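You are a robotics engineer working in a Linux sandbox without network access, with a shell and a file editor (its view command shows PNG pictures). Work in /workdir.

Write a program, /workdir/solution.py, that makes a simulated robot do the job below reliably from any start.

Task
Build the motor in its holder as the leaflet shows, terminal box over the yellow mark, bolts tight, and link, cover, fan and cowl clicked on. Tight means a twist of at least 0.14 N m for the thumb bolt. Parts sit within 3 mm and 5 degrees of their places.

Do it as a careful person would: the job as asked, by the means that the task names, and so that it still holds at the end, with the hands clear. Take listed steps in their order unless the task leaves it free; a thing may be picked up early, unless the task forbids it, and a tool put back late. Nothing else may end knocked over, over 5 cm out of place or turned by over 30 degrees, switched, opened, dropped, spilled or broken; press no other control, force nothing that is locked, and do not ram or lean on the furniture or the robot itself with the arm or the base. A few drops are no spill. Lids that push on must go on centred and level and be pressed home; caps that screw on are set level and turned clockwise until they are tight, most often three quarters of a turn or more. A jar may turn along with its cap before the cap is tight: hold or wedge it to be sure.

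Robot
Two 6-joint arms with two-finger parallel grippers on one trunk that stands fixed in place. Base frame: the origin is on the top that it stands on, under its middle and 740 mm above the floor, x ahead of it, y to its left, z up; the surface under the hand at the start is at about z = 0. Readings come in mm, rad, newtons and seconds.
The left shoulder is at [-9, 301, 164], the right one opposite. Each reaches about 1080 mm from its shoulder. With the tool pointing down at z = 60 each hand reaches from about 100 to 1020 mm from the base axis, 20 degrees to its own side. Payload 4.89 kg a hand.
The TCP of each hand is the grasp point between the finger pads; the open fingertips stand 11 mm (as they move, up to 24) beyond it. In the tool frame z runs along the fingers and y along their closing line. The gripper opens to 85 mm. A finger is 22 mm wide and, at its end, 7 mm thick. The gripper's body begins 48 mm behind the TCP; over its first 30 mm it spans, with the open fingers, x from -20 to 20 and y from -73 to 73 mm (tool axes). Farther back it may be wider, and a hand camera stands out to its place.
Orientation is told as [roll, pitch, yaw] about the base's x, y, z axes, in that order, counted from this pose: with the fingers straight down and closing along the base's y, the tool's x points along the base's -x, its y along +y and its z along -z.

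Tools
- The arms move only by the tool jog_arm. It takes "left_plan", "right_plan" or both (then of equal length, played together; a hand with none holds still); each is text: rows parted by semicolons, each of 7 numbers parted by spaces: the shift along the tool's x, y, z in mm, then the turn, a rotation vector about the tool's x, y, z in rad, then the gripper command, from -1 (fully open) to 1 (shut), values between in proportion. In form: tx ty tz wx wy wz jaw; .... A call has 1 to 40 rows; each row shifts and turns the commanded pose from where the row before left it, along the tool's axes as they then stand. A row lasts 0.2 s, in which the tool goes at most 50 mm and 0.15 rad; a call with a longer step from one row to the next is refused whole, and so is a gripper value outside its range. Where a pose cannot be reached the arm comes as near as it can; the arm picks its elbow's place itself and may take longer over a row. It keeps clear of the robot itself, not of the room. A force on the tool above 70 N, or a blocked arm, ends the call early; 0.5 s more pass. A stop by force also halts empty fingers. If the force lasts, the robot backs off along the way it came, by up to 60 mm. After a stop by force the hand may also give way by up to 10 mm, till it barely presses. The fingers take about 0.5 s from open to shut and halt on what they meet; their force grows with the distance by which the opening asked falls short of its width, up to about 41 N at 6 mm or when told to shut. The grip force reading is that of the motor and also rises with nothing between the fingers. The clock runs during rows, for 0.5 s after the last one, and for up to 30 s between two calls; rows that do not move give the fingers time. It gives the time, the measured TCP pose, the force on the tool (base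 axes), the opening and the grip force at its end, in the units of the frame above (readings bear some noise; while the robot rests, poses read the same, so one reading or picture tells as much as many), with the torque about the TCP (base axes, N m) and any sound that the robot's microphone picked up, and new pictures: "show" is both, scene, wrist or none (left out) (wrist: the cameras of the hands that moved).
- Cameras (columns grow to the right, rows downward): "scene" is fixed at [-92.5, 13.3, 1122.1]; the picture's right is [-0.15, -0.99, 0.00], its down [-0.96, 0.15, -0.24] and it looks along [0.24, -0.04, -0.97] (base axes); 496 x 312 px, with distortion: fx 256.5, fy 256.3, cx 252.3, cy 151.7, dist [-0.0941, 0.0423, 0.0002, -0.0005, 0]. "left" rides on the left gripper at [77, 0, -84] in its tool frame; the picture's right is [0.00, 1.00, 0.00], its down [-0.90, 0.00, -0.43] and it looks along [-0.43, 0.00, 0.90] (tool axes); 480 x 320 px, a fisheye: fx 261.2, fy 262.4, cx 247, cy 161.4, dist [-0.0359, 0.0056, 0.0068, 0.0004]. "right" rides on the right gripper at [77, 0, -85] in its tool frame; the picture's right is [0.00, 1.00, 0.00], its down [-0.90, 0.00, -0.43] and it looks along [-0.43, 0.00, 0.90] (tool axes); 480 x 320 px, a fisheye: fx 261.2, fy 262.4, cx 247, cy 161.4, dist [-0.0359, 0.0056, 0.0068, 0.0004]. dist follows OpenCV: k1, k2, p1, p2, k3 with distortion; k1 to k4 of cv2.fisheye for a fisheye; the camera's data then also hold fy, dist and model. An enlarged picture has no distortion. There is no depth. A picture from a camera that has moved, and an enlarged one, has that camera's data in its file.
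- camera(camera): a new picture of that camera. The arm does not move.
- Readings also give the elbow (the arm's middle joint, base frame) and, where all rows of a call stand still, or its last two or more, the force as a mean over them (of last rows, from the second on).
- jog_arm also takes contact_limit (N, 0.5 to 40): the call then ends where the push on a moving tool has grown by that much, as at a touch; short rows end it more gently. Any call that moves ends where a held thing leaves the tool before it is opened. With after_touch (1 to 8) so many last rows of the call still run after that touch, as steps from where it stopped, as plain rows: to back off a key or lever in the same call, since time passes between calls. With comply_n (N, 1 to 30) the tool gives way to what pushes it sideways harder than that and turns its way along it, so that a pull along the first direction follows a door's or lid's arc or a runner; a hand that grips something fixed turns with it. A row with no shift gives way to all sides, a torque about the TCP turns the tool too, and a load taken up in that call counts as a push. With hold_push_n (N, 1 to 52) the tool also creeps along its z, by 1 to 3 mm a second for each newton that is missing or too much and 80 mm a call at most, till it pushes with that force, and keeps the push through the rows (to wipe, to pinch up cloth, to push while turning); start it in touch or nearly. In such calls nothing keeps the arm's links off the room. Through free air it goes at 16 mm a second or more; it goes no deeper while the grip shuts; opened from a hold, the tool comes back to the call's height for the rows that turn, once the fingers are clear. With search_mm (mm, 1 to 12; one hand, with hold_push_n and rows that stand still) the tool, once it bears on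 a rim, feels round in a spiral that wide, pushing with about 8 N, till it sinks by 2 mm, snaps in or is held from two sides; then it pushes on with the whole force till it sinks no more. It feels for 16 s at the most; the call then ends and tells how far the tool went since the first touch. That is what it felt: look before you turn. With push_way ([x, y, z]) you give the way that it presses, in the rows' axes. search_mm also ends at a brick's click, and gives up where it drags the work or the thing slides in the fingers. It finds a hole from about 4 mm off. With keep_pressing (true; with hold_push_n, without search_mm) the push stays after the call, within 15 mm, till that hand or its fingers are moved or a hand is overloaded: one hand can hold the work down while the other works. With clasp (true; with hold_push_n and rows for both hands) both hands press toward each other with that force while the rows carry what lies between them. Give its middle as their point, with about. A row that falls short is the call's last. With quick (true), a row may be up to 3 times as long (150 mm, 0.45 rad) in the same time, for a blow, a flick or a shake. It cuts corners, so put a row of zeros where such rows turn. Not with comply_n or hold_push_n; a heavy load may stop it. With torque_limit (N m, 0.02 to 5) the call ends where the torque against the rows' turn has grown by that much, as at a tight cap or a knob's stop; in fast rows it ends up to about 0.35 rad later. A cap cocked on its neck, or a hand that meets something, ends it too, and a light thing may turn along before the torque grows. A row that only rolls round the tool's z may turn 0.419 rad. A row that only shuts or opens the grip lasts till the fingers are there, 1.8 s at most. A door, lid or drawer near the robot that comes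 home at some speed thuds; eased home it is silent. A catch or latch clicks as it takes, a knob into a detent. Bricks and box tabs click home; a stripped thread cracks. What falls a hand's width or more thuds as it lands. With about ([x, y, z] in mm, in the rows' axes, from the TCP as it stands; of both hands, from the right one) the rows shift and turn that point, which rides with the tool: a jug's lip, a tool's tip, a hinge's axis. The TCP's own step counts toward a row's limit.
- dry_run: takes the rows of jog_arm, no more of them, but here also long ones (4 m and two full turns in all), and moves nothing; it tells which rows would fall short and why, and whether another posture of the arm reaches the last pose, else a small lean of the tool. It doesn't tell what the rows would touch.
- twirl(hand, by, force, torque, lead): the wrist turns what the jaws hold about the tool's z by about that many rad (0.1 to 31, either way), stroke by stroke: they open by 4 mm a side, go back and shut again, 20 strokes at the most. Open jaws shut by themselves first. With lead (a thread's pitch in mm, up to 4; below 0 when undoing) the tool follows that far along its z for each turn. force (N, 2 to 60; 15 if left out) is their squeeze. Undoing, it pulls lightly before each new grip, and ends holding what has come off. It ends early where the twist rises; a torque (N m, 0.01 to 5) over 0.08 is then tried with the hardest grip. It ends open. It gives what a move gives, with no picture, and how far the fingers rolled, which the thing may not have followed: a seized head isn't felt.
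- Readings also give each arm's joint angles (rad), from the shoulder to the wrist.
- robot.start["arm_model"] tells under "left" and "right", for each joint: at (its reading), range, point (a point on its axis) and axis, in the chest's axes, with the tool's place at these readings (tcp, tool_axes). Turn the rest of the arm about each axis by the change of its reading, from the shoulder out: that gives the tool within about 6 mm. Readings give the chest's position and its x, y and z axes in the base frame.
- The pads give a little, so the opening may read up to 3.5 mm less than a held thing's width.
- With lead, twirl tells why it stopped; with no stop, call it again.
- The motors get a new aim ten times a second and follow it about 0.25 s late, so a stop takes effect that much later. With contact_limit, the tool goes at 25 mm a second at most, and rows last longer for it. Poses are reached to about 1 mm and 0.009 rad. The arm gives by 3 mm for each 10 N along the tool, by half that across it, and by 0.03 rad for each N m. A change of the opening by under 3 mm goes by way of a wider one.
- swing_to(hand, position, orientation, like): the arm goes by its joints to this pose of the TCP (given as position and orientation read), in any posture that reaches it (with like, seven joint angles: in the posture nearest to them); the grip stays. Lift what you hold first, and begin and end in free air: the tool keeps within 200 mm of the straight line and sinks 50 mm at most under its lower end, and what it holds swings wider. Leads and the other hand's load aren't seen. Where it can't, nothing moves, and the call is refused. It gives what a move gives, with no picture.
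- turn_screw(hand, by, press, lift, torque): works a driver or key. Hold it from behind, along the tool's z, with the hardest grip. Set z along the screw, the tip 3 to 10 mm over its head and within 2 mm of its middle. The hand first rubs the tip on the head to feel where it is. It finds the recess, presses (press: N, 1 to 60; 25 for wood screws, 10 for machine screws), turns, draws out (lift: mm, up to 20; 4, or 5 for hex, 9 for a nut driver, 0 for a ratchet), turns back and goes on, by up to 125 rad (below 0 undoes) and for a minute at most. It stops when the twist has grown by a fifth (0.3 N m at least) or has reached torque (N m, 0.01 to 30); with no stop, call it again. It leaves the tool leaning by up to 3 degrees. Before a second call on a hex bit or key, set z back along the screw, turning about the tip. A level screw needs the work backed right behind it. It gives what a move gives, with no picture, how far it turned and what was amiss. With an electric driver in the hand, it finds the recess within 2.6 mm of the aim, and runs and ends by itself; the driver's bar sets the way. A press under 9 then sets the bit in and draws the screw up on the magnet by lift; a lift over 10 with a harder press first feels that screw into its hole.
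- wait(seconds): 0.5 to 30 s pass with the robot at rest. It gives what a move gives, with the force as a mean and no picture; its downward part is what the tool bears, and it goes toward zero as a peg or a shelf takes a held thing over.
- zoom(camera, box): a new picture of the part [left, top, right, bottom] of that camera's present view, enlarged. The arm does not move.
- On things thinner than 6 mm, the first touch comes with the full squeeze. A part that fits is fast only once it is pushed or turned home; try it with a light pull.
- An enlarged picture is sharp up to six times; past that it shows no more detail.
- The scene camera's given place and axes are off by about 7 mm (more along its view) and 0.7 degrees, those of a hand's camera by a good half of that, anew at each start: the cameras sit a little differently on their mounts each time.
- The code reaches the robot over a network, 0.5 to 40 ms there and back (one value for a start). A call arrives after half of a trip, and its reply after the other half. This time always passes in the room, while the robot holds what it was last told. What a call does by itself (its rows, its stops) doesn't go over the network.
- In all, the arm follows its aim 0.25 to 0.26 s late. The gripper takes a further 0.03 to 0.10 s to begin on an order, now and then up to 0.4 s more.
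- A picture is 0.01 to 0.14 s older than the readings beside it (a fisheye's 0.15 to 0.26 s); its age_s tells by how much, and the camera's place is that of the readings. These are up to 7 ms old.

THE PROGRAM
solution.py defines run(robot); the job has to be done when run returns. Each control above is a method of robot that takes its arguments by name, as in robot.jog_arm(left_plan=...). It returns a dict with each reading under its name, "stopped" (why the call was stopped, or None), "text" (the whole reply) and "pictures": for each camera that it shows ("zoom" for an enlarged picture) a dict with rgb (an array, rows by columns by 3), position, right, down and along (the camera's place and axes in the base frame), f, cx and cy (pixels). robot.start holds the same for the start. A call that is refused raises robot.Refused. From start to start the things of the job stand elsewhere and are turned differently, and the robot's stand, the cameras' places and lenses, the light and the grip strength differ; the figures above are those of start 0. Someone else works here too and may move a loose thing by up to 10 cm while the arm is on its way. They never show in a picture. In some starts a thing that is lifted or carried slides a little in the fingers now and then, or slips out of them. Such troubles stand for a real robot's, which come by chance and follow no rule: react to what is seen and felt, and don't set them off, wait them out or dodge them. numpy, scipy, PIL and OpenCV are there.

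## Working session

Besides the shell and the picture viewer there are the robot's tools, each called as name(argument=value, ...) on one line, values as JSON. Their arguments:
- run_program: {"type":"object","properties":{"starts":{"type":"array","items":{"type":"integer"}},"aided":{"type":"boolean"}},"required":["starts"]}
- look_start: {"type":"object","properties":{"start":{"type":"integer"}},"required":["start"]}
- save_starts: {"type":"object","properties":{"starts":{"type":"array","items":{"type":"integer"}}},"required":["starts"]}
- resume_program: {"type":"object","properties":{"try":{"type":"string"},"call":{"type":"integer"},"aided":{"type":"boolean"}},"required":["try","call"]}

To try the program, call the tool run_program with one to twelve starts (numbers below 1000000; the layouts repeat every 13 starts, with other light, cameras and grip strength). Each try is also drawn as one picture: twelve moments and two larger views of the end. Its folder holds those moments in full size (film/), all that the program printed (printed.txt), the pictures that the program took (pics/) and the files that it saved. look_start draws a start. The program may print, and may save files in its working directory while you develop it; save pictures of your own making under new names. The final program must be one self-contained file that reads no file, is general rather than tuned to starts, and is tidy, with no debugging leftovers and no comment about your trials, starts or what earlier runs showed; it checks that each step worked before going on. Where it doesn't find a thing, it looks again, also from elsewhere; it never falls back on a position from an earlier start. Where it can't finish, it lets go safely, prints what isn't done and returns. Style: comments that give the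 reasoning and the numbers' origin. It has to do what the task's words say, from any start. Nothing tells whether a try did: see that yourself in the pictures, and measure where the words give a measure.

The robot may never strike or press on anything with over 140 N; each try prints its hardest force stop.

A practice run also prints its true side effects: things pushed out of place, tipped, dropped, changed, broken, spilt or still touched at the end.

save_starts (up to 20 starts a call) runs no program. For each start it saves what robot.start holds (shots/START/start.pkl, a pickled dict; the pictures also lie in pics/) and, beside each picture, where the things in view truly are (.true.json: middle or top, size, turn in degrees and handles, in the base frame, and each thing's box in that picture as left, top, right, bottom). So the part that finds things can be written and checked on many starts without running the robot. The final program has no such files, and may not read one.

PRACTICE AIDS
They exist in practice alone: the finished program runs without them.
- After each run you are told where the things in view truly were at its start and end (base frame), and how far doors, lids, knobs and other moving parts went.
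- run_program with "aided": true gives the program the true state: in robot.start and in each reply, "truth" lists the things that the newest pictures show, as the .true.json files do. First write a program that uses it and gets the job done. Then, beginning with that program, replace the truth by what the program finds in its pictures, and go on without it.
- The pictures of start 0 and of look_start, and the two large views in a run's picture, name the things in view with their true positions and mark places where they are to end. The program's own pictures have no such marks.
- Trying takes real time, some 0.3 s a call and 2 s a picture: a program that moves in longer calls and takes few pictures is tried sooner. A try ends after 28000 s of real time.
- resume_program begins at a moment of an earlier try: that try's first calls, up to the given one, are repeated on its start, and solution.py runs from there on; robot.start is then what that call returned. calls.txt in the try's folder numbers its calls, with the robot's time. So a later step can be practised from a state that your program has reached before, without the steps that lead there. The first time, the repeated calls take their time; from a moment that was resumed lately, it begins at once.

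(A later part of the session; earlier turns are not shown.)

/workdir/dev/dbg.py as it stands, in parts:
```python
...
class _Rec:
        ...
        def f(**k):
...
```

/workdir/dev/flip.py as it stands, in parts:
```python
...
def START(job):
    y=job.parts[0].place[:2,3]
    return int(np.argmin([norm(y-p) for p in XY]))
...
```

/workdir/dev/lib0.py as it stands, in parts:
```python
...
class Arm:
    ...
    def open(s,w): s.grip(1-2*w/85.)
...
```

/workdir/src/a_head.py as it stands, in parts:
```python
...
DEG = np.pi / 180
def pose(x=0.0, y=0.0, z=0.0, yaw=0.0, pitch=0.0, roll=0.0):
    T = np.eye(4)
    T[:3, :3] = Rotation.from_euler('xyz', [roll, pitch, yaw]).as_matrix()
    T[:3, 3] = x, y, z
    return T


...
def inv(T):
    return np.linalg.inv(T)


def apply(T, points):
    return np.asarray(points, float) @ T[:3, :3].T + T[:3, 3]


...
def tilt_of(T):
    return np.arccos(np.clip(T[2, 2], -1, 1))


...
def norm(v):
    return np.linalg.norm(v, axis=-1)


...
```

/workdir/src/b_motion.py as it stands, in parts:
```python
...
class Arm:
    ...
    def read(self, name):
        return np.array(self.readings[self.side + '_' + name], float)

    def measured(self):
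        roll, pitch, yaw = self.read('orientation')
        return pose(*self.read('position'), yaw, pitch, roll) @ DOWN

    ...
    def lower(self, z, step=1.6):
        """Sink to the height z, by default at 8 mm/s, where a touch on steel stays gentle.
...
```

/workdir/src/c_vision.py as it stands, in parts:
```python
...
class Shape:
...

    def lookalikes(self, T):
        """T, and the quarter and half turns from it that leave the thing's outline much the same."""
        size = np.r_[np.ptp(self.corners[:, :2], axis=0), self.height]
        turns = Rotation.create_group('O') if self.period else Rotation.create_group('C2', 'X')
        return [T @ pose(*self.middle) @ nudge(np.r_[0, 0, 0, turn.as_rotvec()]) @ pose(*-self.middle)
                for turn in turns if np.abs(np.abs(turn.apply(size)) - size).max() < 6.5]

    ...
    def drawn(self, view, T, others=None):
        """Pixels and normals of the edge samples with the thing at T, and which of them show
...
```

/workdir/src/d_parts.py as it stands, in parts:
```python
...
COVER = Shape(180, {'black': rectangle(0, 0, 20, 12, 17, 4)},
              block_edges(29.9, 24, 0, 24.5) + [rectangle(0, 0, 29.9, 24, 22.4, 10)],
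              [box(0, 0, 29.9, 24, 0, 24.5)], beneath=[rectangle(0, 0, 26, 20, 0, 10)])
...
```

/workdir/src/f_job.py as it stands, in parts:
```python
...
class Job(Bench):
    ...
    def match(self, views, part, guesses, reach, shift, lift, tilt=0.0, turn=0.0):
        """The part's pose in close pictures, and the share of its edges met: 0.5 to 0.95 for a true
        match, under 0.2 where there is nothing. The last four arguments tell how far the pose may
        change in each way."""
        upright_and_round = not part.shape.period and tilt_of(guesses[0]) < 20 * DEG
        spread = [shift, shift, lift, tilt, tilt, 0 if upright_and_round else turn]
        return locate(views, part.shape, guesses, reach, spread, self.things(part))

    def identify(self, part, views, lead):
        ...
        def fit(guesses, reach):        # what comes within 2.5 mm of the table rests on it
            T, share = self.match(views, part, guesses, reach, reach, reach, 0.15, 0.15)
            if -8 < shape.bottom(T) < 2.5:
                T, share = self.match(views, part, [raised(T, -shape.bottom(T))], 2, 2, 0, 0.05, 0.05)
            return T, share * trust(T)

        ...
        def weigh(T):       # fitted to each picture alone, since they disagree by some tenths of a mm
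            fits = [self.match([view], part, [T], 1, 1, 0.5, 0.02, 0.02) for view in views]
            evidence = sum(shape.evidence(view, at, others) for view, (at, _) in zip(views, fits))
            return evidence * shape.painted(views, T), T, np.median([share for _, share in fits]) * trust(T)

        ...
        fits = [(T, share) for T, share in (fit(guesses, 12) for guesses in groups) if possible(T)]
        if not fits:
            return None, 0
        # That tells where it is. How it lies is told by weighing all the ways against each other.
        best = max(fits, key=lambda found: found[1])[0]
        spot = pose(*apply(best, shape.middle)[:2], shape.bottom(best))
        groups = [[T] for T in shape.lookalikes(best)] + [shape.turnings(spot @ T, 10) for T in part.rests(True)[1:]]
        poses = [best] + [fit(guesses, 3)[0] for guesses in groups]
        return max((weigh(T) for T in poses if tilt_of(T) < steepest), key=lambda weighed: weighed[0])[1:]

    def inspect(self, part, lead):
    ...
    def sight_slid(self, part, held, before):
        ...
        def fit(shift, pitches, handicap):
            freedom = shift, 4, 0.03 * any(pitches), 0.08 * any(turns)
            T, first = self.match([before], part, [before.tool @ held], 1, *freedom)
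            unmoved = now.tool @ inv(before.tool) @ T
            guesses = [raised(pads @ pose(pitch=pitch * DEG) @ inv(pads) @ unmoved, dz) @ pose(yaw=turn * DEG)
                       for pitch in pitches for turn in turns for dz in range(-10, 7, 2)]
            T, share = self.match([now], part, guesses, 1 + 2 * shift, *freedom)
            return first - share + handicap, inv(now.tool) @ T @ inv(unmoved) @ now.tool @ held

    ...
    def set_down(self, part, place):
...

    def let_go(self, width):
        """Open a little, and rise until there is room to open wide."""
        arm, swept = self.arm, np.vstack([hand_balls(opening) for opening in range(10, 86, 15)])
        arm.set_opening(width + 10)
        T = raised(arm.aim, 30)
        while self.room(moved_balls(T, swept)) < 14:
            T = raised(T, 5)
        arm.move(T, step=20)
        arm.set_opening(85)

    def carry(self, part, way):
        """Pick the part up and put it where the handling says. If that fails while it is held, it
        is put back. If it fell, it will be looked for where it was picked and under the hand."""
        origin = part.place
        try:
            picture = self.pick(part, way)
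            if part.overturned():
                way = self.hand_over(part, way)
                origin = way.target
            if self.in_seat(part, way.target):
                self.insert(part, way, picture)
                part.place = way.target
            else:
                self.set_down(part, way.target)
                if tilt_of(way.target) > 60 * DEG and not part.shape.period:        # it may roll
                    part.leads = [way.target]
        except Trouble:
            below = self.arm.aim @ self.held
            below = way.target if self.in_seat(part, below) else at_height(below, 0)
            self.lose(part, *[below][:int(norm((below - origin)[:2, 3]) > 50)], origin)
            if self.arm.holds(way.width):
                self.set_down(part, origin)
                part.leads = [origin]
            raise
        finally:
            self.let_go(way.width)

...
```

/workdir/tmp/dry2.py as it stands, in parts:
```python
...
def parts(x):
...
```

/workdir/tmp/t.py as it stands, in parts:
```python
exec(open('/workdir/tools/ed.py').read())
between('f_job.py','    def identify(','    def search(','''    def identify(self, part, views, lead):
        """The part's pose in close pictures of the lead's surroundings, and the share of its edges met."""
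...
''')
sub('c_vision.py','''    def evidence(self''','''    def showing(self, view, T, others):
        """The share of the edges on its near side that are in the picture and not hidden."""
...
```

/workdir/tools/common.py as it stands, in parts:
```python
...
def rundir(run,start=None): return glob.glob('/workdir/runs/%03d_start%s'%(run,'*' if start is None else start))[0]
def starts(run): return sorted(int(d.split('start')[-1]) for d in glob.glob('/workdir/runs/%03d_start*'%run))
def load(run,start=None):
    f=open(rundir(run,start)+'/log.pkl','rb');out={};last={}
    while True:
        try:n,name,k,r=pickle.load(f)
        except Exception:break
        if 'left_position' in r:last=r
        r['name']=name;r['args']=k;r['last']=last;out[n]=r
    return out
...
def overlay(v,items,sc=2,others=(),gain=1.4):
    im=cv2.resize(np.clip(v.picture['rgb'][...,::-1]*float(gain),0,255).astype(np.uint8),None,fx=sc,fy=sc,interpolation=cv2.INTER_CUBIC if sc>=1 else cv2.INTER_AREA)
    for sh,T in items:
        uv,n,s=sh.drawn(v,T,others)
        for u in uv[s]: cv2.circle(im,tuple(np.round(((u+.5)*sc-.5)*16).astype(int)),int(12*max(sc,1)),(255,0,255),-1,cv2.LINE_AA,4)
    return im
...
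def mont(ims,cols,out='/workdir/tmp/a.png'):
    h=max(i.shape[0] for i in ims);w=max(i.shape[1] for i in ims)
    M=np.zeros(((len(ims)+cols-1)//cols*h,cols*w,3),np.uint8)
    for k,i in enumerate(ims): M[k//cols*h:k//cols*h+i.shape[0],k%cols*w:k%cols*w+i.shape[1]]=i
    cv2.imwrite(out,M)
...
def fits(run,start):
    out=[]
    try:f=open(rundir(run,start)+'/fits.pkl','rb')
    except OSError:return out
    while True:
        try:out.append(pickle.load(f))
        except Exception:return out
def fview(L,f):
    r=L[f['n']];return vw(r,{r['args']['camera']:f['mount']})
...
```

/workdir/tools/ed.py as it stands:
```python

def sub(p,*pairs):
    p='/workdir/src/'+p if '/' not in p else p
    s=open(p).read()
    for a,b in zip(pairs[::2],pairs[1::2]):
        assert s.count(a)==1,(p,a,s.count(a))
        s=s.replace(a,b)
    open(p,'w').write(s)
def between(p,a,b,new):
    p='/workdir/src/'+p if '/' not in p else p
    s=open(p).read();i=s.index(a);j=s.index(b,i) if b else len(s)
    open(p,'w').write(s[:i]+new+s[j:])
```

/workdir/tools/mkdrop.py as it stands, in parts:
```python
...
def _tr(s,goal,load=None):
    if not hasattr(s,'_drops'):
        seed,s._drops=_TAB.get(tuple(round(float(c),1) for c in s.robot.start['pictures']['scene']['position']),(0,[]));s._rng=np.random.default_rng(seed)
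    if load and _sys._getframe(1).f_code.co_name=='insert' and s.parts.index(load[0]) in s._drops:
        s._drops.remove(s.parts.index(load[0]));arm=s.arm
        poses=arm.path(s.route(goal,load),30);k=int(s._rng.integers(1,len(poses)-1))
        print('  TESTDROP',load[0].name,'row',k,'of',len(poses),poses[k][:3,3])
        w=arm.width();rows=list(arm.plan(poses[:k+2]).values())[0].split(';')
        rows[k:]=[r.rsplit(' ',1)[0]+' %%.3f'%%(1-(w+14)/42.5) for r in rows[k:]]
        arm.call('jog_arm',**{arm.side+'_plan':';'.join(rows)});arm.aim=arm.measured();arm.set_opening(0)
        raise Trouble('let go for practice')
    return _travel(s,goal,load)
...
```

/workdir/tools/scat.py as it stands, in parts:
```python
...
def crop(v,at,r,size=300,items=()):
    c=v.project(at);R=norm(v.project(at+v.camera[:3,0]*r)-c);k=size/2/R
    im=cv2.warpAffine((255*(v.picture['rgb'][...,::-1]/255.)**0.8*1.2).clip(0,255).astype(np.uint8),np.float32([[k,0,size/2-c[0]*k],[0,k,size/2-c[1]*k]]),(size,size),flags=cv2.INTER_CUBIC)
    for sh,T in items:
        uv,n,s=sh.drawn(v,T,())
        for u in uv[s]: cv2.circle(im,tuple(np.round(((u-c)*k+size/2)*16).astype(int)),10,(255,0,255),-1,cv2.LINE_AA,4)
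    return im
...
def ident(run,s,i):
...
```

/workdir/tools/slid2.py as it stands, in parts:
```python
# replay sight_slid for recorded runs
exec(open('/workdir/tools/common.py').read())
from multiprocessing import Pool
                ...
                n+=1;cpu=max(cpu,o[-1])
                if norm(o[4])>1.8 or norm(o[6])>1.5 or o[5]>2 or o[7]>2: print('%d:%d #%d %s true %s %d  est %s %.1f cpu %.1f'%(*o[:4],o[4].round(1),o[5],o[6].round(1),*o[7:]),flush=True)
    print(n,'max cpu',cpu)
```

```bash
cd /workdir; cat > tools/seg.sh <<'E'
# seg.sh RUN START pattern before after
grep -B$4 -A$5 -m1 -- "$3" runs/$(printf %03d $1)_start$2/out.txt | sed -E 's/head pan, tilt: \[[^]]*\]//; s/ T \[[^]]*\]//; s/jog_a //; s/, /,/g; s/\.0\b//g; s/ +/ /g' | cut -c1-${6:-190}
E
bash tools/seg.sh 33 44 'cover: out of reach' 22 0 260; echo; bash tools/seg.sh 33 39 'did not get there' 36 0 230
```

```text
 #190 307s r [146.3,-29.1,124.4] [0.011,0.602,-3.133] F [-0.4,0.8,0] w 30 33.4 
 #191 308s r [146.3,-29.1,124.5] [0.009,0.602,-3.133] F [0,-0.2,0.4] w 30 34.2 right hand out of reach,approached as far as the arm can: row 1 (row 1: the arm would meet the robot's body; short by 3 mm and 0.017 rad)
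 #192 309s r [146.3,-29.1,124.5] [0.009,0.602,-3.133] F [0.3,0.5,0.1] w 30 34.1 
 #193 310s r [146.3,-29.1,124.5] [0.009,0.602,-3.133] F [-0.5,-0.3,-0.4] w 30 33.4 
 #194 314s r [146.2,-29.4,123.7] [0.009,0.602,-3.133] F [-0.2,0.4,0] w 30 33.3 {'contact_limit': 6} 
 #195 316s r [146.2,-29.1,122.5] [0.011,0.602,-3.133] F [-1,0.5,1] w 30 34.2 
 #196 317s r [146.3,-28.8,154.2] [0.009,0.6,-3.133] F [0.3,0,-0.1] w 30 34.1 
 #197 322s r [144.2,-28.4,118.4] [0.009,0.602,-3.133] F [-0.16,-0.05,0.18] w 30 34 {'hold_push_n': 20,'search_mm': 4,'push_way': [-0.5883072378058595,-0.0006696887282480016,0.808637214987195]} right hand out of reach,approached as far as the arm can: row 3 (ro
 #198 323s r [144.9,-28.4,138.7] [0.01,0.602,-3.133] F [0.8,0.1,0.5] w 30 33.5 stops so far: 1
 #199 324s r [144.8,-28.2,138.7] [0.003,0.607,-3.136] F [0.3,0.7,0] w 30 33.7 stops so far: 1
 #200 zoom {'camera': 'right','box': [187,142,314,269]}
 FIT #177 sight_slid COVER share 0.77 mid [115. 259. 11.8] tilt 0.3 yaw -85 d [-0.1 -0.1 -0.4] cpu 0
 FIT #200 sight_slid COVER share 0.64 mid [158.4 -28.4 121.9] tilt 10.9 yaw 90 d [-0.1 -0.3 10.4] cpu 0.1
 FIT #177 sight_slid COVER share 0.72 mid [114.9 259.1 12.2] tilt 0.3 yaw -85 d [-0.2 -0. -0. ] cpu 0
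 FIT #200 sight_slid COVER share 0.96 mid [155.7 -28.8 116.5] tilt 1.2 yaw 90 d [-1.8 -0.6 5.6] cpu 0.4
 #201 325s r [145,-28.3,137.5] [0.003,0.607,-3.136] F [-0.1,-0.2,-0.5] w 30 33.3 right hand out of reach,approached as far as the arm can: row 1 (row 1: the arm would meet the robot's body; short by 13 mm and 0 rad) | stops so far: 1
 #202 326s r [145,-28.3,137.6] [0.003,0.607,-3.136] F [-0.3,-0.1,-0.6] w 30 34 stops so far: 1
 #203 327s r [145,-28.3,137.6] [0.003,0.607,-3.136] F [0.5,0.6,1] w 30 33.6 right hand out of reach,approached as far as the arm can: row 1 (row 1: the arm would meet the robot's body; short by 13 mm and 0.14 rad) | stops so far: 1
 #204 328s r [144.9,-28.3,137.5] [0.003,0.607,-3.136] F [-0.1,0.2,1] w 30 33.7 stops so far: 1
 #205 328s r [144.9,-28.3,137.5] [0.003,0.607,-3.136] F [-0.09,-0.27,-0.23] w 40 0 stops so far: 1
 #206 330s r [145.7,-27.9,168.7] [0.003,0.607,-3.136] F [0.1,-0.2,0.8] w 40 0.1 stops so far: 1
 #207 331s r [145.5,-28.3,168.2] [0.003,0.607,-3.136] F [0.12,-0.11,-0.23] w 85.3 0.1 stops so far: 1
cover: out of reach

 #303 dry_run right hand would fall short: row 6,7,8,9 (row 6: the arm would meet the robot's body; short by 8 mm and 0 rad; another posture of the arm reach
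 #304 dry_run right hand would fall short: row 10,11,12,13 (row 10: the arm would meet the robot's body; short by 7 mm and 0 rad; another posture of the arm 
 #305 dry_run every row is in reach
 CHOOSE rear shield right 315 RELOCATE lean 156 drop 0 cost 123 127 cpu 0.1
 #306 505s r [-11.6,-82.5,71.5] [-0.004,0.426,-2.262] F [-0.2,0.3,-0.1] w 68 0.1 
 #307 zoom {'camera': 'right','box': [146,94,342,290]}
 FIT #307 sight_loose REAR_SHIELD share 0.80 mid [ -5.8 -74.7 13.1] tilt 179.4 yaw 6 d [ 0.2 -0.1 -0. ] cpu 0.1
 #308 dry_run right hand would fall short: row 6,7,8,9,10,11 (row 6: the arm would meet the robot's body; short by 3 mm and 0 rad; another posture of the a
 #309 dry_run right hand would fall short: row 3,4,5,6,7,8,9,10,11,12,13,14,15 (row 3: the arm would meet the robot's body; short by 1 mm and 0.367 ra
 #310 dry_run right hand would fall short: row 3,4,5,6,7,8,9,10,11,12,13,14,15,16 (row 3: the arm would meet the robot's body; short by 0 mm and 0.38
 #311 dry_run right hand would fall short: row 5,6,7,8,9,10 (row 5: the arm would meet the robot's body; short by 4 mm and 0 rad; another posture of the ar
 #312 dry_run right hand would fall short: row 6,7,8,9,10,11 (row 6: the arm would meet the robot's body; short by 3 mm and 0 rad; another posture of the a
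 #313 511s r [190.8,-130.6,419.9] [0,0,1.572] F [0.4,0.1,-0.3] w 68 0.2 
 #314 515s r [-106.7,-246.9,621.1] [0.002,-0.002,1.747] F [0.1,-0.6,0.2] w 68 0.1 
 #315 519s l [191,131.4,420.1] [-0.007,0.001,-1.564] F [-0.1,-0.9,-0.3] w 85.4 0 
 #316 dry_run every row is in reach
 CHOOSE rear shield left 315 RELOCATE lean 135 drop 0 cost 99 102 cpu 0.4
 #317 524s l [-13.8,-85.3,73.7] [-0.007,0.791,-2.259] F [-0.3,-0.7,0.5] w 68.2 0.1 
 #318 zoom {'camera': 'left','box': [153,134,339,320]}
 FIT #318 sight_loose REAR_SHIELD share 0.77 mid [ -5.9 -74.5 13.1] tilt 179.4 yaw 5 d [-0.1 0.3 0. ] cpu 0.1
 #319 dry_run every row is in reach
 #320 526s l [-13.5,-85.4,68.7] [-0.007,0.789,-2.259] F [-0.4,0,-0.1] w 68 0 
 #321 527s l [-14.9,-85,67.7] [-0.007,0.789,-2.267] F [0.2,-0.1,1] w 68 0 
 #322 530s l [-14.7,-84.9,24.3] [-0.007,0.79,-2.267] F [-1,0.1,0.3] w 68.6 0.1 {'contact_limit': 6} 
 #323 532s l [-14.6,-84.5,24.4] [0.002,0.794,-2.262] F [0.01,-0.17,0.18] w 55.8 31.6 
 #324 zoom {'camera': 'left','box': [133,92,361,320]}
 #325 533s l [-14.3,-84.4,32.5] [0,0.794,-2.264] F [-0.3,0.4,-4.7] w 55.8 31.9 left hand out of reach,approached as far as the arm can: row 2 (row 2: the arm would meet the robot's body; short by 10 mm and 0 rad)
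 #326 534s l [-14.2,-84.8,25.6] [-0.002,0.798,-2.265] F [-0.4,0,-1] w 55.8 31.9 
 #327 536s l [-14.5,-85.2,74.9] [-0.009,0.8,-2.269] F [-0.1,0.4,-1.8] w 55.8 30.1 
 #328 537s l [-14.8,-86.3,62.7] [-0.009,0.801,-2.271] F [-0.5,-4.6,2.3] w 55.2 30.1 
 #329 538s l [-14.9,-86.2,60.8] [0.002,0.793,-2.265] F [-1.3,-6.5,2.3] w 55.2 30.2 
 #330 539s l [-14.7,-85.9,60.8] [-0.005,0.787,-2.268] F [-0.7,-8.2,1.9] w 55.2 30.5 
 #331 540s l [-14.7,-85.4,60.8] [-0.003,0.789,-2.266] F [-1.3,-9.4,2.7] w 55.2 29.7 
 #332 546s l [-14.3,-85.5,60] [-0.005,0.789,-2.266] F [-3.5,-10.2,3.6] w 55.2 30.1 {'contact_limit': 6} 
 #333 547s l [-14.6,-86.5,59.7] [-0.005,0.789,-2.266] F [0.12,-0.54,0.07] w 66 0.1 
 #334 549s l [-13.5,-82.2,102] [-0.012,0.796,-2.271] F [0,-0.6,-0.4] w 66 0 
rear shield: the left arm did not get there
```

```bash
cd /workdir; bash tools/seg.sh 33 44 'CHOOSE cover' 3 30 230; grep -E 'ASSIGN' runs/033_start44/out.txt | head -1
```

```text
 #167 dry_run every row is in reach
 #168 dry_run every row is in reach
 #169 dry_run every row is in reach
 CHOOSE cover right 90 lean 24 drop 0 cost 2 22 cpu 0.4
 #170 266s r [123.4,257.2,73.6] [0,0.424,0] F [0.2,-0.3,0.8] w 41.5 0.2 
 #171 zoom {'camera': 'right','box': [195,137,309,251]}
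 FIT #171 sight_loose COVER share 0.79 mid [115.2 258.7 12.2] tilt 0 yaw -85 d [ 1.4 -0.1 -0. ] cpu 0.4
 #172 dry_run every row is in reach
 #173 267s r [124.7,258.6,68.3] [0.002,0.424,0.083] F [0,0.6,0.8] w 41.5 0.1 
 #174 268s r [124.7,259.2,66.6] [-0.002,0.415,0.082] F [-0.2,1.2,-0.2] w 41.5 0 
 #175 271s r [125,260,31.4] [-0.002,0.415,0.082] F [0.3,-0.1,0] w 41.5 0 {'contact_limit': 6} 
 #176 272s r [125,260,31.4] [-0.002,0.415,0.082] F [0.13,0.06,0.41] w 30 33.6 
 #177 zoom {'camera': 'right','box': [186,142,313,269]}
 #178 274s r [124.8,259,72] [-0.002,0.415,0.082] F [-0.1,0.7,0.4] w 30 33.8 
 #179 279s r [147.3,-28.7,135.6] [0,0.423,3.138] F [0.9,-0.1,0.3] w 30 33.9 
 #180 zoom {'camera': 'right','box': [187,142,314,269]}
 FIT #177 sight_slid COVER share 0.77 mid [115. 259. 11.8] tilt 0.3 yaw -85 d [-0.1 -0.1 -0.4] cpu 0
 FIT #180 sight_slid COVER share 0.66 mid [157.5 -28.9 116.5] tilt 0.2 yaw 90 d [-0. -0.3 10.4] cpu 0.1
 FIT #177 sight_slid COVER share 0.72 mid [114.9 259.1 12.2] tilt 0.3 yaw -85 d [-0.2 -0. -0. ] cpu 0
 FIT #180 sight_slid COVER share 0.94 mid [154.6 -28.1 112. ] tilt 8.6 yaw 90 d [-1.9 0.6 6.3] cpu 0.5
 #181 281s r [146.6,-30,125.2] [-0.005,0.576,3.142] F [-0.6,-0.5,-0.3] w 30 33.7 
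 #182 283s r [146.3,-29.4,118.6] [-0.005,0.576,3.142] F [-0.7,0,1.1] w 30 34.3 {'contact_limit': 6} stopped in row 7 (right hand): the force on the tool changed by as much as was asked; the commanded pose now lies on the row's lin
 #183 284s r [144.7,-28.7,116.5] [-0.005,0.573,3.142] F [-5.4,-1.5,12.3] w 30 33.5 
 #184 285s r [146.6,-28.9,117.5] [-0.007,0.576,3.14] F [-1.5,0.5,4.1] w 30 33.5 
 #185 302s r [145.1,-32.3,116.1] [0.007,0.583,3.127] F [-1.35,0.68,8.25] w 30 33.3 {'hold_push_n': 20,'search_mm': 4,'push_way': [-0.5414207030336008,0.002086684311617535,0.840749230196011]} right hand out of reach,approached as f
 #186 304s r [144.9,-31.7,136.3] [0.016,0.574,-3.141] F [0.4,-0.1,-0.5] w 30 33.1 
 #187 304s r [146.4,-29.4,137.1] [0.009,0.562,-3.131] F [-0.1,0.2,0.5] w 30 33.7 
 #188 zoom {'camera': 'right','box': [187,142,314,269]}
 FIT #177 sight_slid COVER share 0.77 mid [115. 259. 11.8] tilt 0.3 yaw -85 d [-0.1 -0.1 -0.4] cpu 0
 FIT #188 sight_slid COVER share 0.62 mid [159.2 -29.6 119.7] tilt 8.2 yaw 90 d [-0.1 -0.3 10.5] cpu 0.1
 FIT #177 sight_slid COVER share 0.72 mid [114.9 259.1 12.2] tilt 0.3 yaw -85 d [-0.2 -0. -0. ] cpu 0
 FIT #188 sight_slid COVER share 0.96 mid [156.2 -28.9 114.4] tilt 3.9 yaw 90 d [-2. 0.6 5.7] cpu 0.5
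 #189 306s r [146,-29.1,126.5] [0.009,0.602,-3.133] F [0.1,1.1,-0.4] w 30 33.6 right hand out of reach,approached as far as the arm can: row 1 (row 1: the arm would meet the robot's body; short by 5 mm and 0.017 rad)
 #190 307s r [146.3,-29.1,124.4] [0.011,0.602,-3.133] F [-0.4,0.8,0] w 30 33.4 
  ASSIGN shield[115,100,9] bearing[249,249,17] stator[259,119,20]? link[18,144,10] cover[114,259,12] rotor[254,-204,58] sleeve[344,291,18] bearing[296,270,17] shield[38,-200,13] bolt[240,-150,42] bolt[268,-258,42] fan[156,-214,9] cowl[175,-350,12]
```

```bash
cd /workdir; cat > tools/tr.py <<'E'
# tr.py RUN START name from to
exec(open('/workdir/tools/common.py').read())
L=load(int(sys.argv[1]),int(sys.argv[2]));last={}
for n,r in L.items():
    for t in r.get('truth',[]):
        if any(k in t['name'] for k in sys.argv[3].split(',')):
            k=([int(c) for c in t['centre']],t.get('tilt'),int(t['yaw']))
            if k not in last.get(t['name'],[])[-2:] and int(sys.argv[4])<=n<=int(sys.argv[5]): print(n,t['name'].split()[-1][:4],str(k).replace(' ',''),end=' | ');last.setdefault(t['name'],[]).append(k)
print()
E
python tools/tr.py 33 44 cover 170 210; python - <<'E'
exec(open('/workdir/tools/common.py').read())
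L=load(33,44);F=[f for f in fits(33,44) if f['n'] in(177,180)][:4]
mont([overlay(fview(L,f),[(COVER,f['T'])],0.8,gain=2.2) for f in F],2)
E
```

```text
170 cove ([115,259,13],0,-86) | 178 cove ([115,258,53],0,-86) | 179 cove ([157,-29,117],0,89) | 181 cove ([159,-30,108],9,90) | 182 cove ([159,-29,101],9,90) | 183 cove ([157,-29,99],9,90) | 184 cove ([159,-29,100],9,90) | 185 cove ([158,-33,99],10,89) | 186 cove ([158,-32,119],9,89) | 187 cove ([159,-29,120],8,90) | 189 cove ([159,-29,110],11,90) | 190 cove ([159,-29,108],11,90) | 194 cove ([159,-29,107],11,90) | 195 cove ([159,-29,106],11,90) | 196 cove ([159,-29,137],11,90) | 197 cove ([157,-29,101],11,90) | 198 cove ([158,-29,122],11,90) | 199 cove ([158,-28,122],11,90) | 201 cove ([158,-28,121],11,90) | 205 cove ([200,-57,103],90,140) | 
```

View /workdir/tmp/a.png

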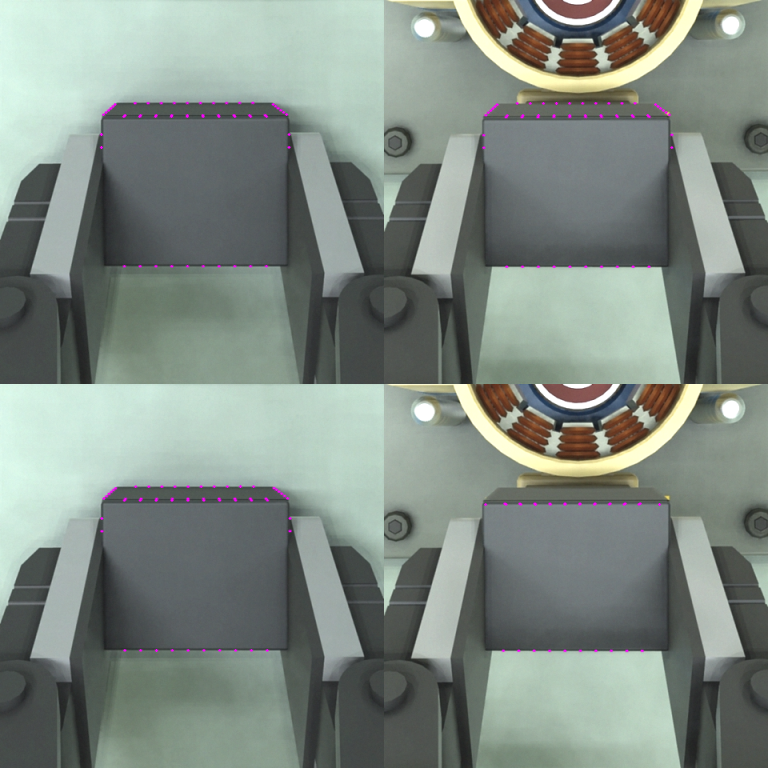

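```bash
cd /workdir; export OMP_NUM_THREADS=1 OPENBLAS_NUM_THREADS=1
python - <<'E'
exec(open('/workdir/tools/ed.py').read())
sub('f_job.py',
"""            return first - share + handicap, inv""","""            shown, due = (part.shape.drawn(now, at, ())[2].sum() for at in (T, unmoved))
            share *= shown / max(shown, due, 1)     # a pose must not win by hiding edges
            return first - share + handicap, inv""",
"""                self.set_down(part, origin)
                part.leads = [origin]
""","""                self.put_back(part, origin)
""",
"""    def let_go(self, width):""","""    def put_back(self, part, origin):
        try:
            self.set_down(part, origin)
        except Trouble:     # it is better set down on the spot than dropped
            self.arm.lower(0)
        part.leads = [self.arm.measured() @ self.held]

    def let_go(self, width):""")
sub('/workdir/tools/mkdrop.py',"co_name=='insert'","co_name=='hover'")
sub('/workdir/tools/slid2.py',"        if norm(o[4])>1.8 or","        if norm(o[4])>2.2 or")
E
timeout 570 python tools/slid2.py 32,33
```

```text
32:47 #79 first bearing true [ 0.   0.7 -0.7] 3  est [ 0.  -0.   0.1] 0.2 cpu 1.1
32:47 #217 rotor true [-1.6 -0.1 -2.4] 3  est [-1.5 -0.3 -1.9] 3.1 cpu 1.1
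32:47 #227 rotor true [-2.1  0.9 -3.6] 6  est [-2.9 -0.4 -2.6] 5.5 cpu 1.1
32:49 #148 cover true [0.  0.2 0.3] 0  est [-0.4  0.   0.4] 2.0 cpu 0.7
32:51 #230 second bearing true [-0.4  0.1 -1.9] 1  est [-0.   0.  -1.8] 0.3 cpu 1.1
32:52 #143 link true [-0.9 -0.7  2.4] 1  est [-1.1 -0.   2.5] 0.1 cpu 0.9
32:52 #210 sleeve true [ 0.1 -0.6  1.8] 1  est [-0.2  0.   2.6] 0.8 cpu 0.9
32:57 #170 first bearing true [ 0.8  0.1 -0.2] 3  est [-0. -0. -0.] 0.4 cpu 1.0
33:30 #214 first bearing true [-0.5 -0.1 -0.4] 3  est [ 0. -0. -0.] 0.1 cpu 1.0
33:30 #395 second bearing true [ 0.2 -0.6  0.7] 24  est [ 0.9 -0.2  4.1] 0.3 cpu 1.0
33:38 #262 first bolt true [-0.3  0.1 -0.8] 1  est [1.4 0.3 0.3] 2.6 cpu 0.8
33:40 #143 cover true [0.6 0.8 0.3] 0  est [ 0.   1.5 -0.4] 0.2 cpu 0.7
33:43 #80 first bearing true [ 0.  -0.4 -0.9] 3  est [-0.   0.  -0.1] 0.1 cpu 1.1
33:44 #188 cover true [-0.2 -0.3  0.3] 8  est [ 0.2  0.3 -0.4] 8.2 cpu 0.7
33:44 #200 cover true [-0.5 -0.1  0.4] 11  est [ 0.2  0.3 -0.4] 10.9 cpu 0.8
33:44 #395 cover true [0.  0.  0.3] 0  est [-0.3  0.   0.3] 2.0 cpu 0.8
326 max cpu 5.778682118
```

```bash
cd /workdir; export OMP_NUM_THREADS=1 OPENBLAS_NUM_THREADS=1; grep -E 'IDENT|sight_loose BEAR' runs/033_start30/out.txt | cut -c1-150; cat tools/idv.py tools/ids.py; python tools/idv.py 33:30:2
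```

```text
  IDENT 0 #60 drive shield share 0.93 (array([159.1,  36.8,  16. ]), 0, array([-0., -0.])) cpu 16
  IDENT 1 #72 drive shield share 0.92 (array([157.8,  35.8,  17. ]), 0, array([-0., -0.])) cpu 21
  FIT #110 sight_loose BEARING share 0.90 mid [222.6 239.6  17. ] tilt 0.0 yaw -0 d [ 0.1  0.8 -0. ] cpu 0.1
  IDENT 2 #124 first bearing share 0.00 False cpu 1
  IDENT 3 #136 first bearing share 0.45 (array([218.9, 204.8,   4.2]), 1, array([ 0., -0.])) cpu 11
  IDENT 4 #148 first bearing share 0.51 (array([218.9, 203.6,   8.9]), 1, array([ 0., -0.])) cpu 8
  FIT #161 sight_loose BEARING share 0.29 mid [219.2 205.6   8.9] tilt 1.4 yaw 0 d [0.3 2.  0. ] cpu 0.1
  IDENT 5 #179 first bearing share 0.93 (array([275. , 243.6,  16.7]), 0, array([ 0., -0.])) cpu 10
  IDENT 6 #191 first bearing share 0.93 (array([274.9, 244.4,  16.1]), 0, array([0., 0.])) cpu 9
  FIT #204 sight_loose BEARING share 0.86 mid [274.5 245.   16.1] tilt 0.1 yaw -0 d [-0.5  0.6  0. ] cpu 0.1
  IDENT 7 #314 rotor share 0.72 (array([ 351.1, -135.6,   57.7]), 0, array([ 0., -0.])) cpu 13
  IDENT 8 #372 second bearing share 0.54 (array([219.1, 203.8,   8.7]), 0, array([-0., -0.])) cpu 5
  FIT #385 sight_loose BEARING share 0.41 mid [218.9 204.8   8.7] tilt 0.4 yaw -0 d [-0.2  1.1  0. ] cpu 0.1
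# idv.py run:start:index ...  whole views with the true place ringed
exec(open('/workdir/tools/scat.py').read())
ims=[]
for a in sys.argv[1:]:
    J,d,vs=ident(*map(int,a.split(':')));p=J.parts[d['part']]
    for v in (vs+vs)[:4]:
        im=overlay(v,[(p.shape,d['T'])] if d['T'] is not None else [],1,gain=1.3)
        if d['truth']: cv2.circle(im,tuple(int(c) for c in v.project(np.array(d['truth']['centre'],float))),25,(0,255,0),1)
        ims.append(label(cv2.resize(im,(400,400),interpolation=cv2.INTER_AREA),a))
mont(ims,4)
# replay recorded identifications: ids.py run[,run] [part-name filter]
exec(open('/workdir/tools/scat.py').read())
from multiprocessing import Pool
def one(a):
    J,d,vs=ident(*a);p=J.parts[d['part']];t=d['truth'];T,sh=J.identify(p,vs,d['lead'])
    far=t and norm((apply(d['lead'],p.shape.middle)-t['centre'])[:2])
    if T is None: return '%d:%d:%d %-14s none, true %s away'%(*a,p.name,t and round(far))
    e=t and norm(apply(T,p.shape.middle+[0,-12.5*(p.name=='stator'),0])-t['centre'])
    vis=[p.shape.drawn(v,T,J.things(p))[2].sum()/p.shape.facing(p.shape.samples(eye),eye).sum() for v in vs for eye in [apply(inv(T),v.camera[:3,3])]]
    ss=[J.match([v],p,[T],1,1,.5,.02,.02)[1] for v in vs]
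    return '%d:%d:%d %-14s %s share %.2f paint %.2f tilt %3.0f/%s bottom %.0f err %s, true %s away vis %s sh %s'%(*a,p.name,'TRUE ' if t and e<6 else 'false',sh,p.shape.painted(vs,T),tilt_of(T)/DEG,t and t['tilt'],p.shape.bottom(T),t and round(e,1),t and round(far),np.round(vis,1),np.round(ss,2))
if __name__=='__main__':
    cv2.setNumThreads(1);A=[]
    for w in sys.argv[1].split(','):
        if ':' in w: A.append(tuple(map(int,w.split(':'))));continue
        for s in starts(int(w)):
            if os.path.exists(rundir(int(w),s)+'/ids.pkl'): A+=[(int(w),s,i) for i,d in enumerate(pickle.load(open(rundir(int(w),s)+'/ids.pkl','rb'))) if len(sys.argv)<3 or d['share']>float(sys.argv[2])]
    with Pool(2) as p:
        for o in p.imap(one,A,2):print(o,flush=True)
```

View /workdir/tmp/a.png

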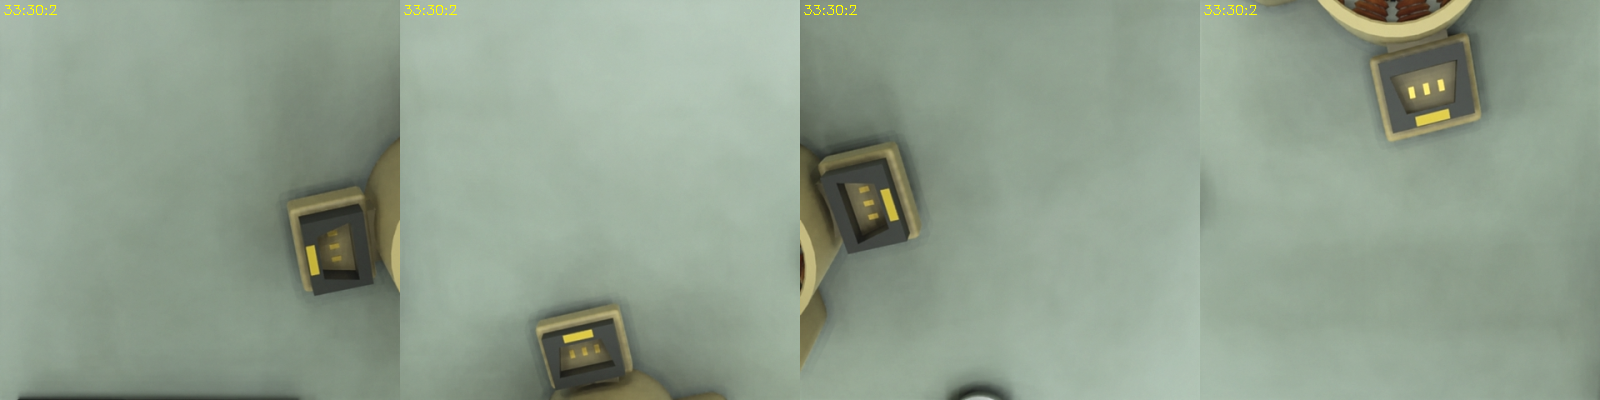

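```bash
cd /workdir; export OMP_NUM_THREADS=1 OPENBLAS_NUM_THREADS=1; python - <<'E'
exec(open('/workdir/tools/scat.py').read())
J,d,vs=ident(33,30,4);p=J.parts[d['part']]
at=np.array(d['truth']['centre'],float)
ims=[crop(v,at,30,300,[(p.shape,d['T'])]) for v in vs]
best=[]
for yaw in range(0,360,60):
  for tl in (20,40):
    G=pose(*apply(d['T'],p.shape.middle),yaw*DEG,tl*DEG)@pose(*-p.shape.middle)
    t=time.process_time();T,sh=J.match(vs,p,[G],3,3,3,.15,.15);best.append((sh,T));print(yaw,tl,'%.2f'%sh,round(tilt_of(T)/DEG),apply(T,p.shape.middle),'%.1f'%(time.process_time()-t))
T=max(best,key=lambda b:b[0])[1]
mont(ims+[crop(v,at,30,300,[(p.shape,T)]) for v in vs],4)
E
```

```text
0 20 0.44 20 [218.07 203.47  10.54] 0.5
0 40 0.37 40 [218.72 205.55   7.71] 0.5
60 20 0.43 20 [218.55 202.93  10.2 ] 0.5
60 40 0.37 40 [217.4  202.34   4.69] 0.5
120 20 0.45 20 [220.09 203.27   2.99] 0.5
120 40 0.37 40 [219.35 202.6   12.12] 0.5
180 20 0.43 20 [219.8  203.81   9.91] 0.5
180 40 0.35 39 [219.86 205.25   7.07] 0.5
240 20 0.61 20 [219.47 205.09   8.22] 0.3
240 40 0.43 39 [219.73 205.45   9.73] 0.6
300 20 0.66 21 [218.4  205.25   7.87] 0.3
300 40 0.43 38 [217.7  206.17   8.36] 0.5
```

View /workdir/tmp/a.png

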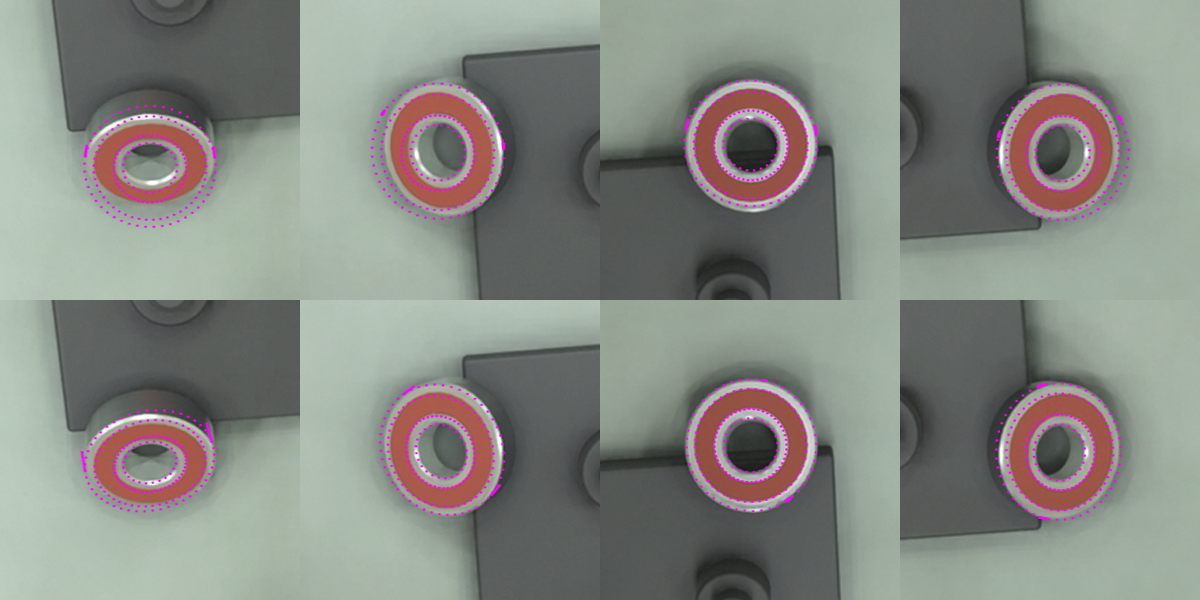

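```bash
cd /workdir; export OMP_NUM_THREADS=1 OPENBLAS_NUM_THREADS=1
python - <<'E'
exec(open('/workdir/tools/ed.py').read())
sub('c_vision.py',"""    def lookalikes(self, T):""","""    def tiltings(self, T, angle):
        \"\"\"T tilted about the middle by so many degrees, in each of twelve directions.\"\"\"
        pivots = [pose(*apply(T, self.middle), yaw * DEG) for yaw in range(0, 360, 30)]
        return [pivot @ pose(pitch=angle * DEG) @ inv(pivot) @ T for pivot in pivots]

    def lookalikes(self, T):""")
sub('f_job.py',"""        return max((weigh(T) for T in poses if tilt_of(T) < steepest), key=lambda weighed: weighed[0])[1:]
""","""        evidence, best, share = max((weigh(T) for T in poses if tilt_of(T) < steepest), key=lambda found: found[0])
        for angle in 20, 10, 10, 5:     # a middling match may be leaning on something
            if 0.3 < share < 0.8:
                tilted = weigh(fit(shape.tiltings(best, angle), 3)[0])
                if tilted[0] > 1.1 * evidence:
                    evidence, best, share = tilted
        return best, share
""")
E
timeout 575 python tools/ids.py 33,32 0.25 | sed -E 's/ vis.*//'
```

```text
33:30:0 drive shield   TRUE  share 0.93 paint 0.98 tilt   0/0 bottom 7 err 1.7, true 77 away
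33:30:1 drive shield   TRUE  share 0.92 paint 1.00 tilt   0/0 bottom 8 err 0.3, true 1 away
33:30:3 first bearing  TRUE  share 0.86 paint 1.00 tilt  23/24 bottom -0 err 0.5, true 34 away
33:30:4 first bearing  TRUE  share 0.85 paint 1.00 tilt  22/24 bottom -0 err 0.7, true 1 away
33:30:5 first bearing  TRUE  share 0.93 paint 0.94 tilt   0/0 bottom 13 err 1.1, true 68 away
33:30:6 first bearing  TRUE  share 0.93 paint 1.00 tilt   0/0 bottom 12 err 1.3, true 1 away
33:30:7 rotor          TRUE  share 0.72 paint 1.00 tilt   0/0 bottom 4 err 0.5, true 1 away
33:30:8 second bearing TRUE  share 0.85 paint 1.00 tilt  22/24 bottom -0 err 0.8, true 1 away
33:38:0 fan            TRUE  share 0.96 paint 1.00 tilt   0/0 bottom 0 err 0.6, true 65 away
33:38:1 fan            TRUE  share 0.95 paint 1.00 tilt   0/0 bottom -0 err 0.5, true 1 away
33:39:1 rear shield    TRUE  share 0.82 paint 1.00 tilt 179/180 bottom 0 err 0.4, true 97 away
33:39:2 rear shield    TRUE  share 0.79 paint 1.00 tilt 179/180 bottom -0 err 0.3, true 0 away
33:39:3 rear shield    TRUE  share 0.87 paint 1.00 tilt 180/180 bottom -0 err 0.5, true 30 away
33:41:0 link           TRUE  share 0.73 paint 0.61 tilt   1/0 bottom 0 err 0.5, true 2 away
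33:41:1 rear shield    TRUE  share 0.84 paint 1.00 tilt   1/0 bottom 82 err 2.4, true 1 away
33:41:2 rear shield    TRUE  share 0.84 paint 1.00 tilt   1/0 bottom 82 err 2.4, true 2 away
33:41:3 cowl           TRUE  share 0.63 paint 0.74 tilt   0/0 bottom -0 err 0.7, true 97 away
33:41:4 cowl           TRUE  share 0.79 paint 0.93 tilt   0/0 bottom -0 err 0.5, true 1 away
33:44:0 stator         TRUE  share 0.95 paint 0.64 tilt   0/0 bottom 0 err 0.4, true 12 away
33:44:1 cover          false share 0.34 paint 0.51 tilt  11/90 bottom -0 err 99.2, true 51 away
33:44:2 cover          false share 0.45 paint 0.63 tilt 174/90 bottom 45 err 67.6, true 46 away
33:44:4 cover          false share 0.34 paint 0.28 tilt   2/90 bottom 45 err 68.5, true 32 away
33:44:5 cover          false share 0.41 paint 0.91 tilt   1/90 bottom 0 err 124.1, true 51 away
33:44:6 cover          false share 0.44 paint 1.00 tilt  15/90 bottom -22 err 311.9, true 287 away
33:44:7 cover          false share 0.33 paint 0.46 tilt  12/90 bottom -19 err 125.6, true 51 away
33:44:8 cover          false share 0.55 paint 0.59 tilt   4/90 bottom 47 err 67.1, true 69 away
33:44:9 cover          false share 0.29 paint 0.64 tilt  16/90 bottom 74 err 36.4, true 67 away
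33:44:10 cover          TRUE  share 0.80 paint 1.00 tilt  91/90 bottom 88 err 0.7, true 34 away
33:45:0 rear shield    TRUE  share 0.84 paint 1.00 tilt   2/3 bottom 84 err 1.5, true 1 away
32:47:0 rotor          TRUE  share 0.57 paint 1.00 tilt  90/90 bottom 0 err 0.3, true 100 away
32:47:1 rotor          TRUE  share 0.44 paint 1.00 tilt  90/90 bottom 0 err 0.4, true 0 away
32:48:1 link           TRUE  share 0.82 paint 0.67 tilt   2/0 bottom -0 err 0.7, true 2 away
32:52:0 rear shield    TRUE  share 0.85 paint 1.00 tilt   0/0 bottom 83 err 2.1, true 1 away
32:53:0 drive shield   TRUE  share 0.89 paint 1.00 tilt   0/0 bottom 33 err 0.8, true 0 away
32:53:1 first bearing  TRUE  share 0.92 paint 1.00 tilt   0/0 bottom 12 err 1.2, true 1 away
32:53:2 rear shield    TRUE  share 0.83 paint 1.00 tilt   0/0 bottom 83 err 2.2, true 2 away
32:56:0 rear shield    TRUE  share 0.80 paint 1.00 tilt   0/0 bottom -0 err 0.6, true 3 away
32:57:1 drive shield   TRUE  share 0.83 paint 0.98 tilt 179/180 bottom 0 err 0.4, true 63 away
32:57:2 drive shield   TRUE  share 0.84 paint 0.96 tilt 180/180 bottom -0 err 0.2, true 0 away
32:57:3 rear shield    TRUE  share 0.88 paint 1.00 tilt   0/0 bottom 82 err 2.6, true 1 away
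```

```bash
cd /workdir; export OMP_NUM_THREADS=1 OPENBLAS_NUM_THREADS=1; ls runs/*/ids.pkl | sed 's/_start.*//' | uniq -c; python - <<'E'
exec(open('/workdir/tools/common.py').read())
o=[]
for s in starts(31):
    for i,d in enumerate(pickle.load(open(rundir(31,s)+'/ids.pkl','rb'))):
        if 0.2<d['share']<0.8:o.append('31:%d:%d'%(s,i))
print(len(o));open('tmp/l.txt','w').write(','.join(o))
E
(timeout 1500 python tools/ids.py $(cat tmp/l.txt) | sed -E 's/ vis.*//' > tmp/ids31.txt &) ; sleep 560; cat tmp/ids31.txt | wc -l
```

```text
      8 runs/031
      6 runs/032
      6 runs/033
62
43
```

```bash
cd /workdir; sleep 120; grep TRUE tmp/ids31.txt | awk '{$1=$1};1' | sed -E 's/, true.*//; s/TRUE share //' | sort -k2,3 | cut -c1-90; echo; grep -v TRUE tmp/ids31.txt | grep -E 'share 0\.[3-9]' | cut -c1-110
```

```text
31:39:2 cover 0.61 paint 1.00 tilt 1/0 bottom 7 err 1.4
31:39:1 cover 0.62 paint 1.00 tilt 0/0 bottom 7 err 1.3
31:39:3 cover 0.66 paint 1.00 tilt 1/0 bottom 7 err 1.2
31:42:1 cover 0.73 paint 1.00 tilt 0/0 bottom 0 err 0.8
31:45:6 cover 0.74 paint 1.00 tilt 90/90 bottom 0 err 1.1
31:39:0 cover 0.79 paint 0.95 tilt 1/0 bottom 6 err 2.6
31:45:7 cover 0.79 paint 1.00 tilt 90/90 bottom -0 err 0.6
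31:44:6 fan 0.94 paint 1.00 tilt 0/0 bottom 8 err 0.6
31:38:5 first bolt 0.69 paint 1.00 tilt 84/84 bottom 0 err 0.3
31:38:6 first bolt 0.71 paint 1.00 tilt 84/84 bottom 0 err 0.4
31:43:5 first bolt 0.67 paint 1.00 tilt 90/92 bottom -0 err 1.1
31:41:2 link 0.65 paint 0.68 tilt 179/180 bottom 0 err 0.6
31:39:4 rear shield 0.74 paint 1.00 tilt 0/0 bottom 0 err 1.7
31:39:5 rear shield 0.73 paint 1.00 tilt 1/0 bottom -0 err 0.6
31:43:3 rear shield 0.74 paint 1.00 tilt 0/0 bottom -0 err 0.4
31:43:4 rear shield 0.72 paint 1.00 tilt 0/0 bottom -0 err 0.4
31:44:4 rear shield 0.43 paint 1.00 tilt 178/180 bottom 0 err 1.0
31:43:0 rotor 0.43 paint 1.00 tilt 90/90 bottom 0 err 1.5
31:43:1 rotor 0.43 paint 1.00 tilt 90/90 bottom -0 err 0.8
31:40:7 rotor 0.57 paint 1.00 tilt 91/90 bottom 0 err 0.3
31:40:3 rotor 0.59 paint 1.00 tilt 90/90 bottom -0 err 0.1
31:38:3 rotor 0.61 paint 1.00 tilt 90/90 bottom -0 err 0.6
31:40:8 rotor 0.71 paint 1.00 tilt 1/0 bottom 13 err 1.0
31:40:10 second bearing 0.69 paint 1.00 tilt 0/0 bottom -0 err 0.3
31:40:9 second bearing 0.71 paint 1.00 tilt 0/0 bottom -0 err 0.7
31:39:6 second bolt 0.73 paint 1.00 tilt 84/84 bottom -0 err 0.6
31:39:7 second bolt 0.70 paint 1.00 tilt 84/84 bottom -0 err 0.6
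31:42:11 second bolt 0.62 paint 0.95 tilt 84/84 bottom 0 err 1.0
31:42:5 second bolt 0.74 paint 1.00 tilt 84/84 bottom 0 err 0.8
31:43:11 second bolt 0.77 paint 1.00 tilt 88/92 bottom -0 err 2.1
31:43:24 second bolt 0.84 paint 1.00 tilt 93/92 bottom 0 err 1.2
31:43:25 second bolt 0.80 paint 1.00 tilt 95/92 bottom 0 err 2.6
31:43:27 second bolt 0.81 paint 1.00 tilt 88/92 bottom -0 err 2.4
31:43:29 second bolt 0.82 paint 1.00 tilt 92/92 bottom 3 err 2.9
31:45:12 second bolt 0.78 paint 1.00 tilt 84/84 bottom -0 err 0.3
31:42:2 sleeve 0.64 paint 1.00 tilt 90/90 bottom -0 err 1.4
31:42:3 sleeve 0.71 paint 1.00 tilt 90/90 bottom 0 err 1.5

31:43:13 second bolt    false share 0.30 paint 0.81 tilt   1/92 bottom 17 err 129.6, true 125 away
31:43:20 second bolt    false share 0.31 paint 0.85 tilt  83/92 bottom 8 err 109.4, true 194 away
31:45:9 second bolt    false share 0.38 paint 0.50 tilt  76/84 bottom 10 err 218.6, true 210 away
31:45:11 second bolt    false share 0.30 paint 0.40 tilt  85/84 bottom 11 err 226.6, true 251 away
```

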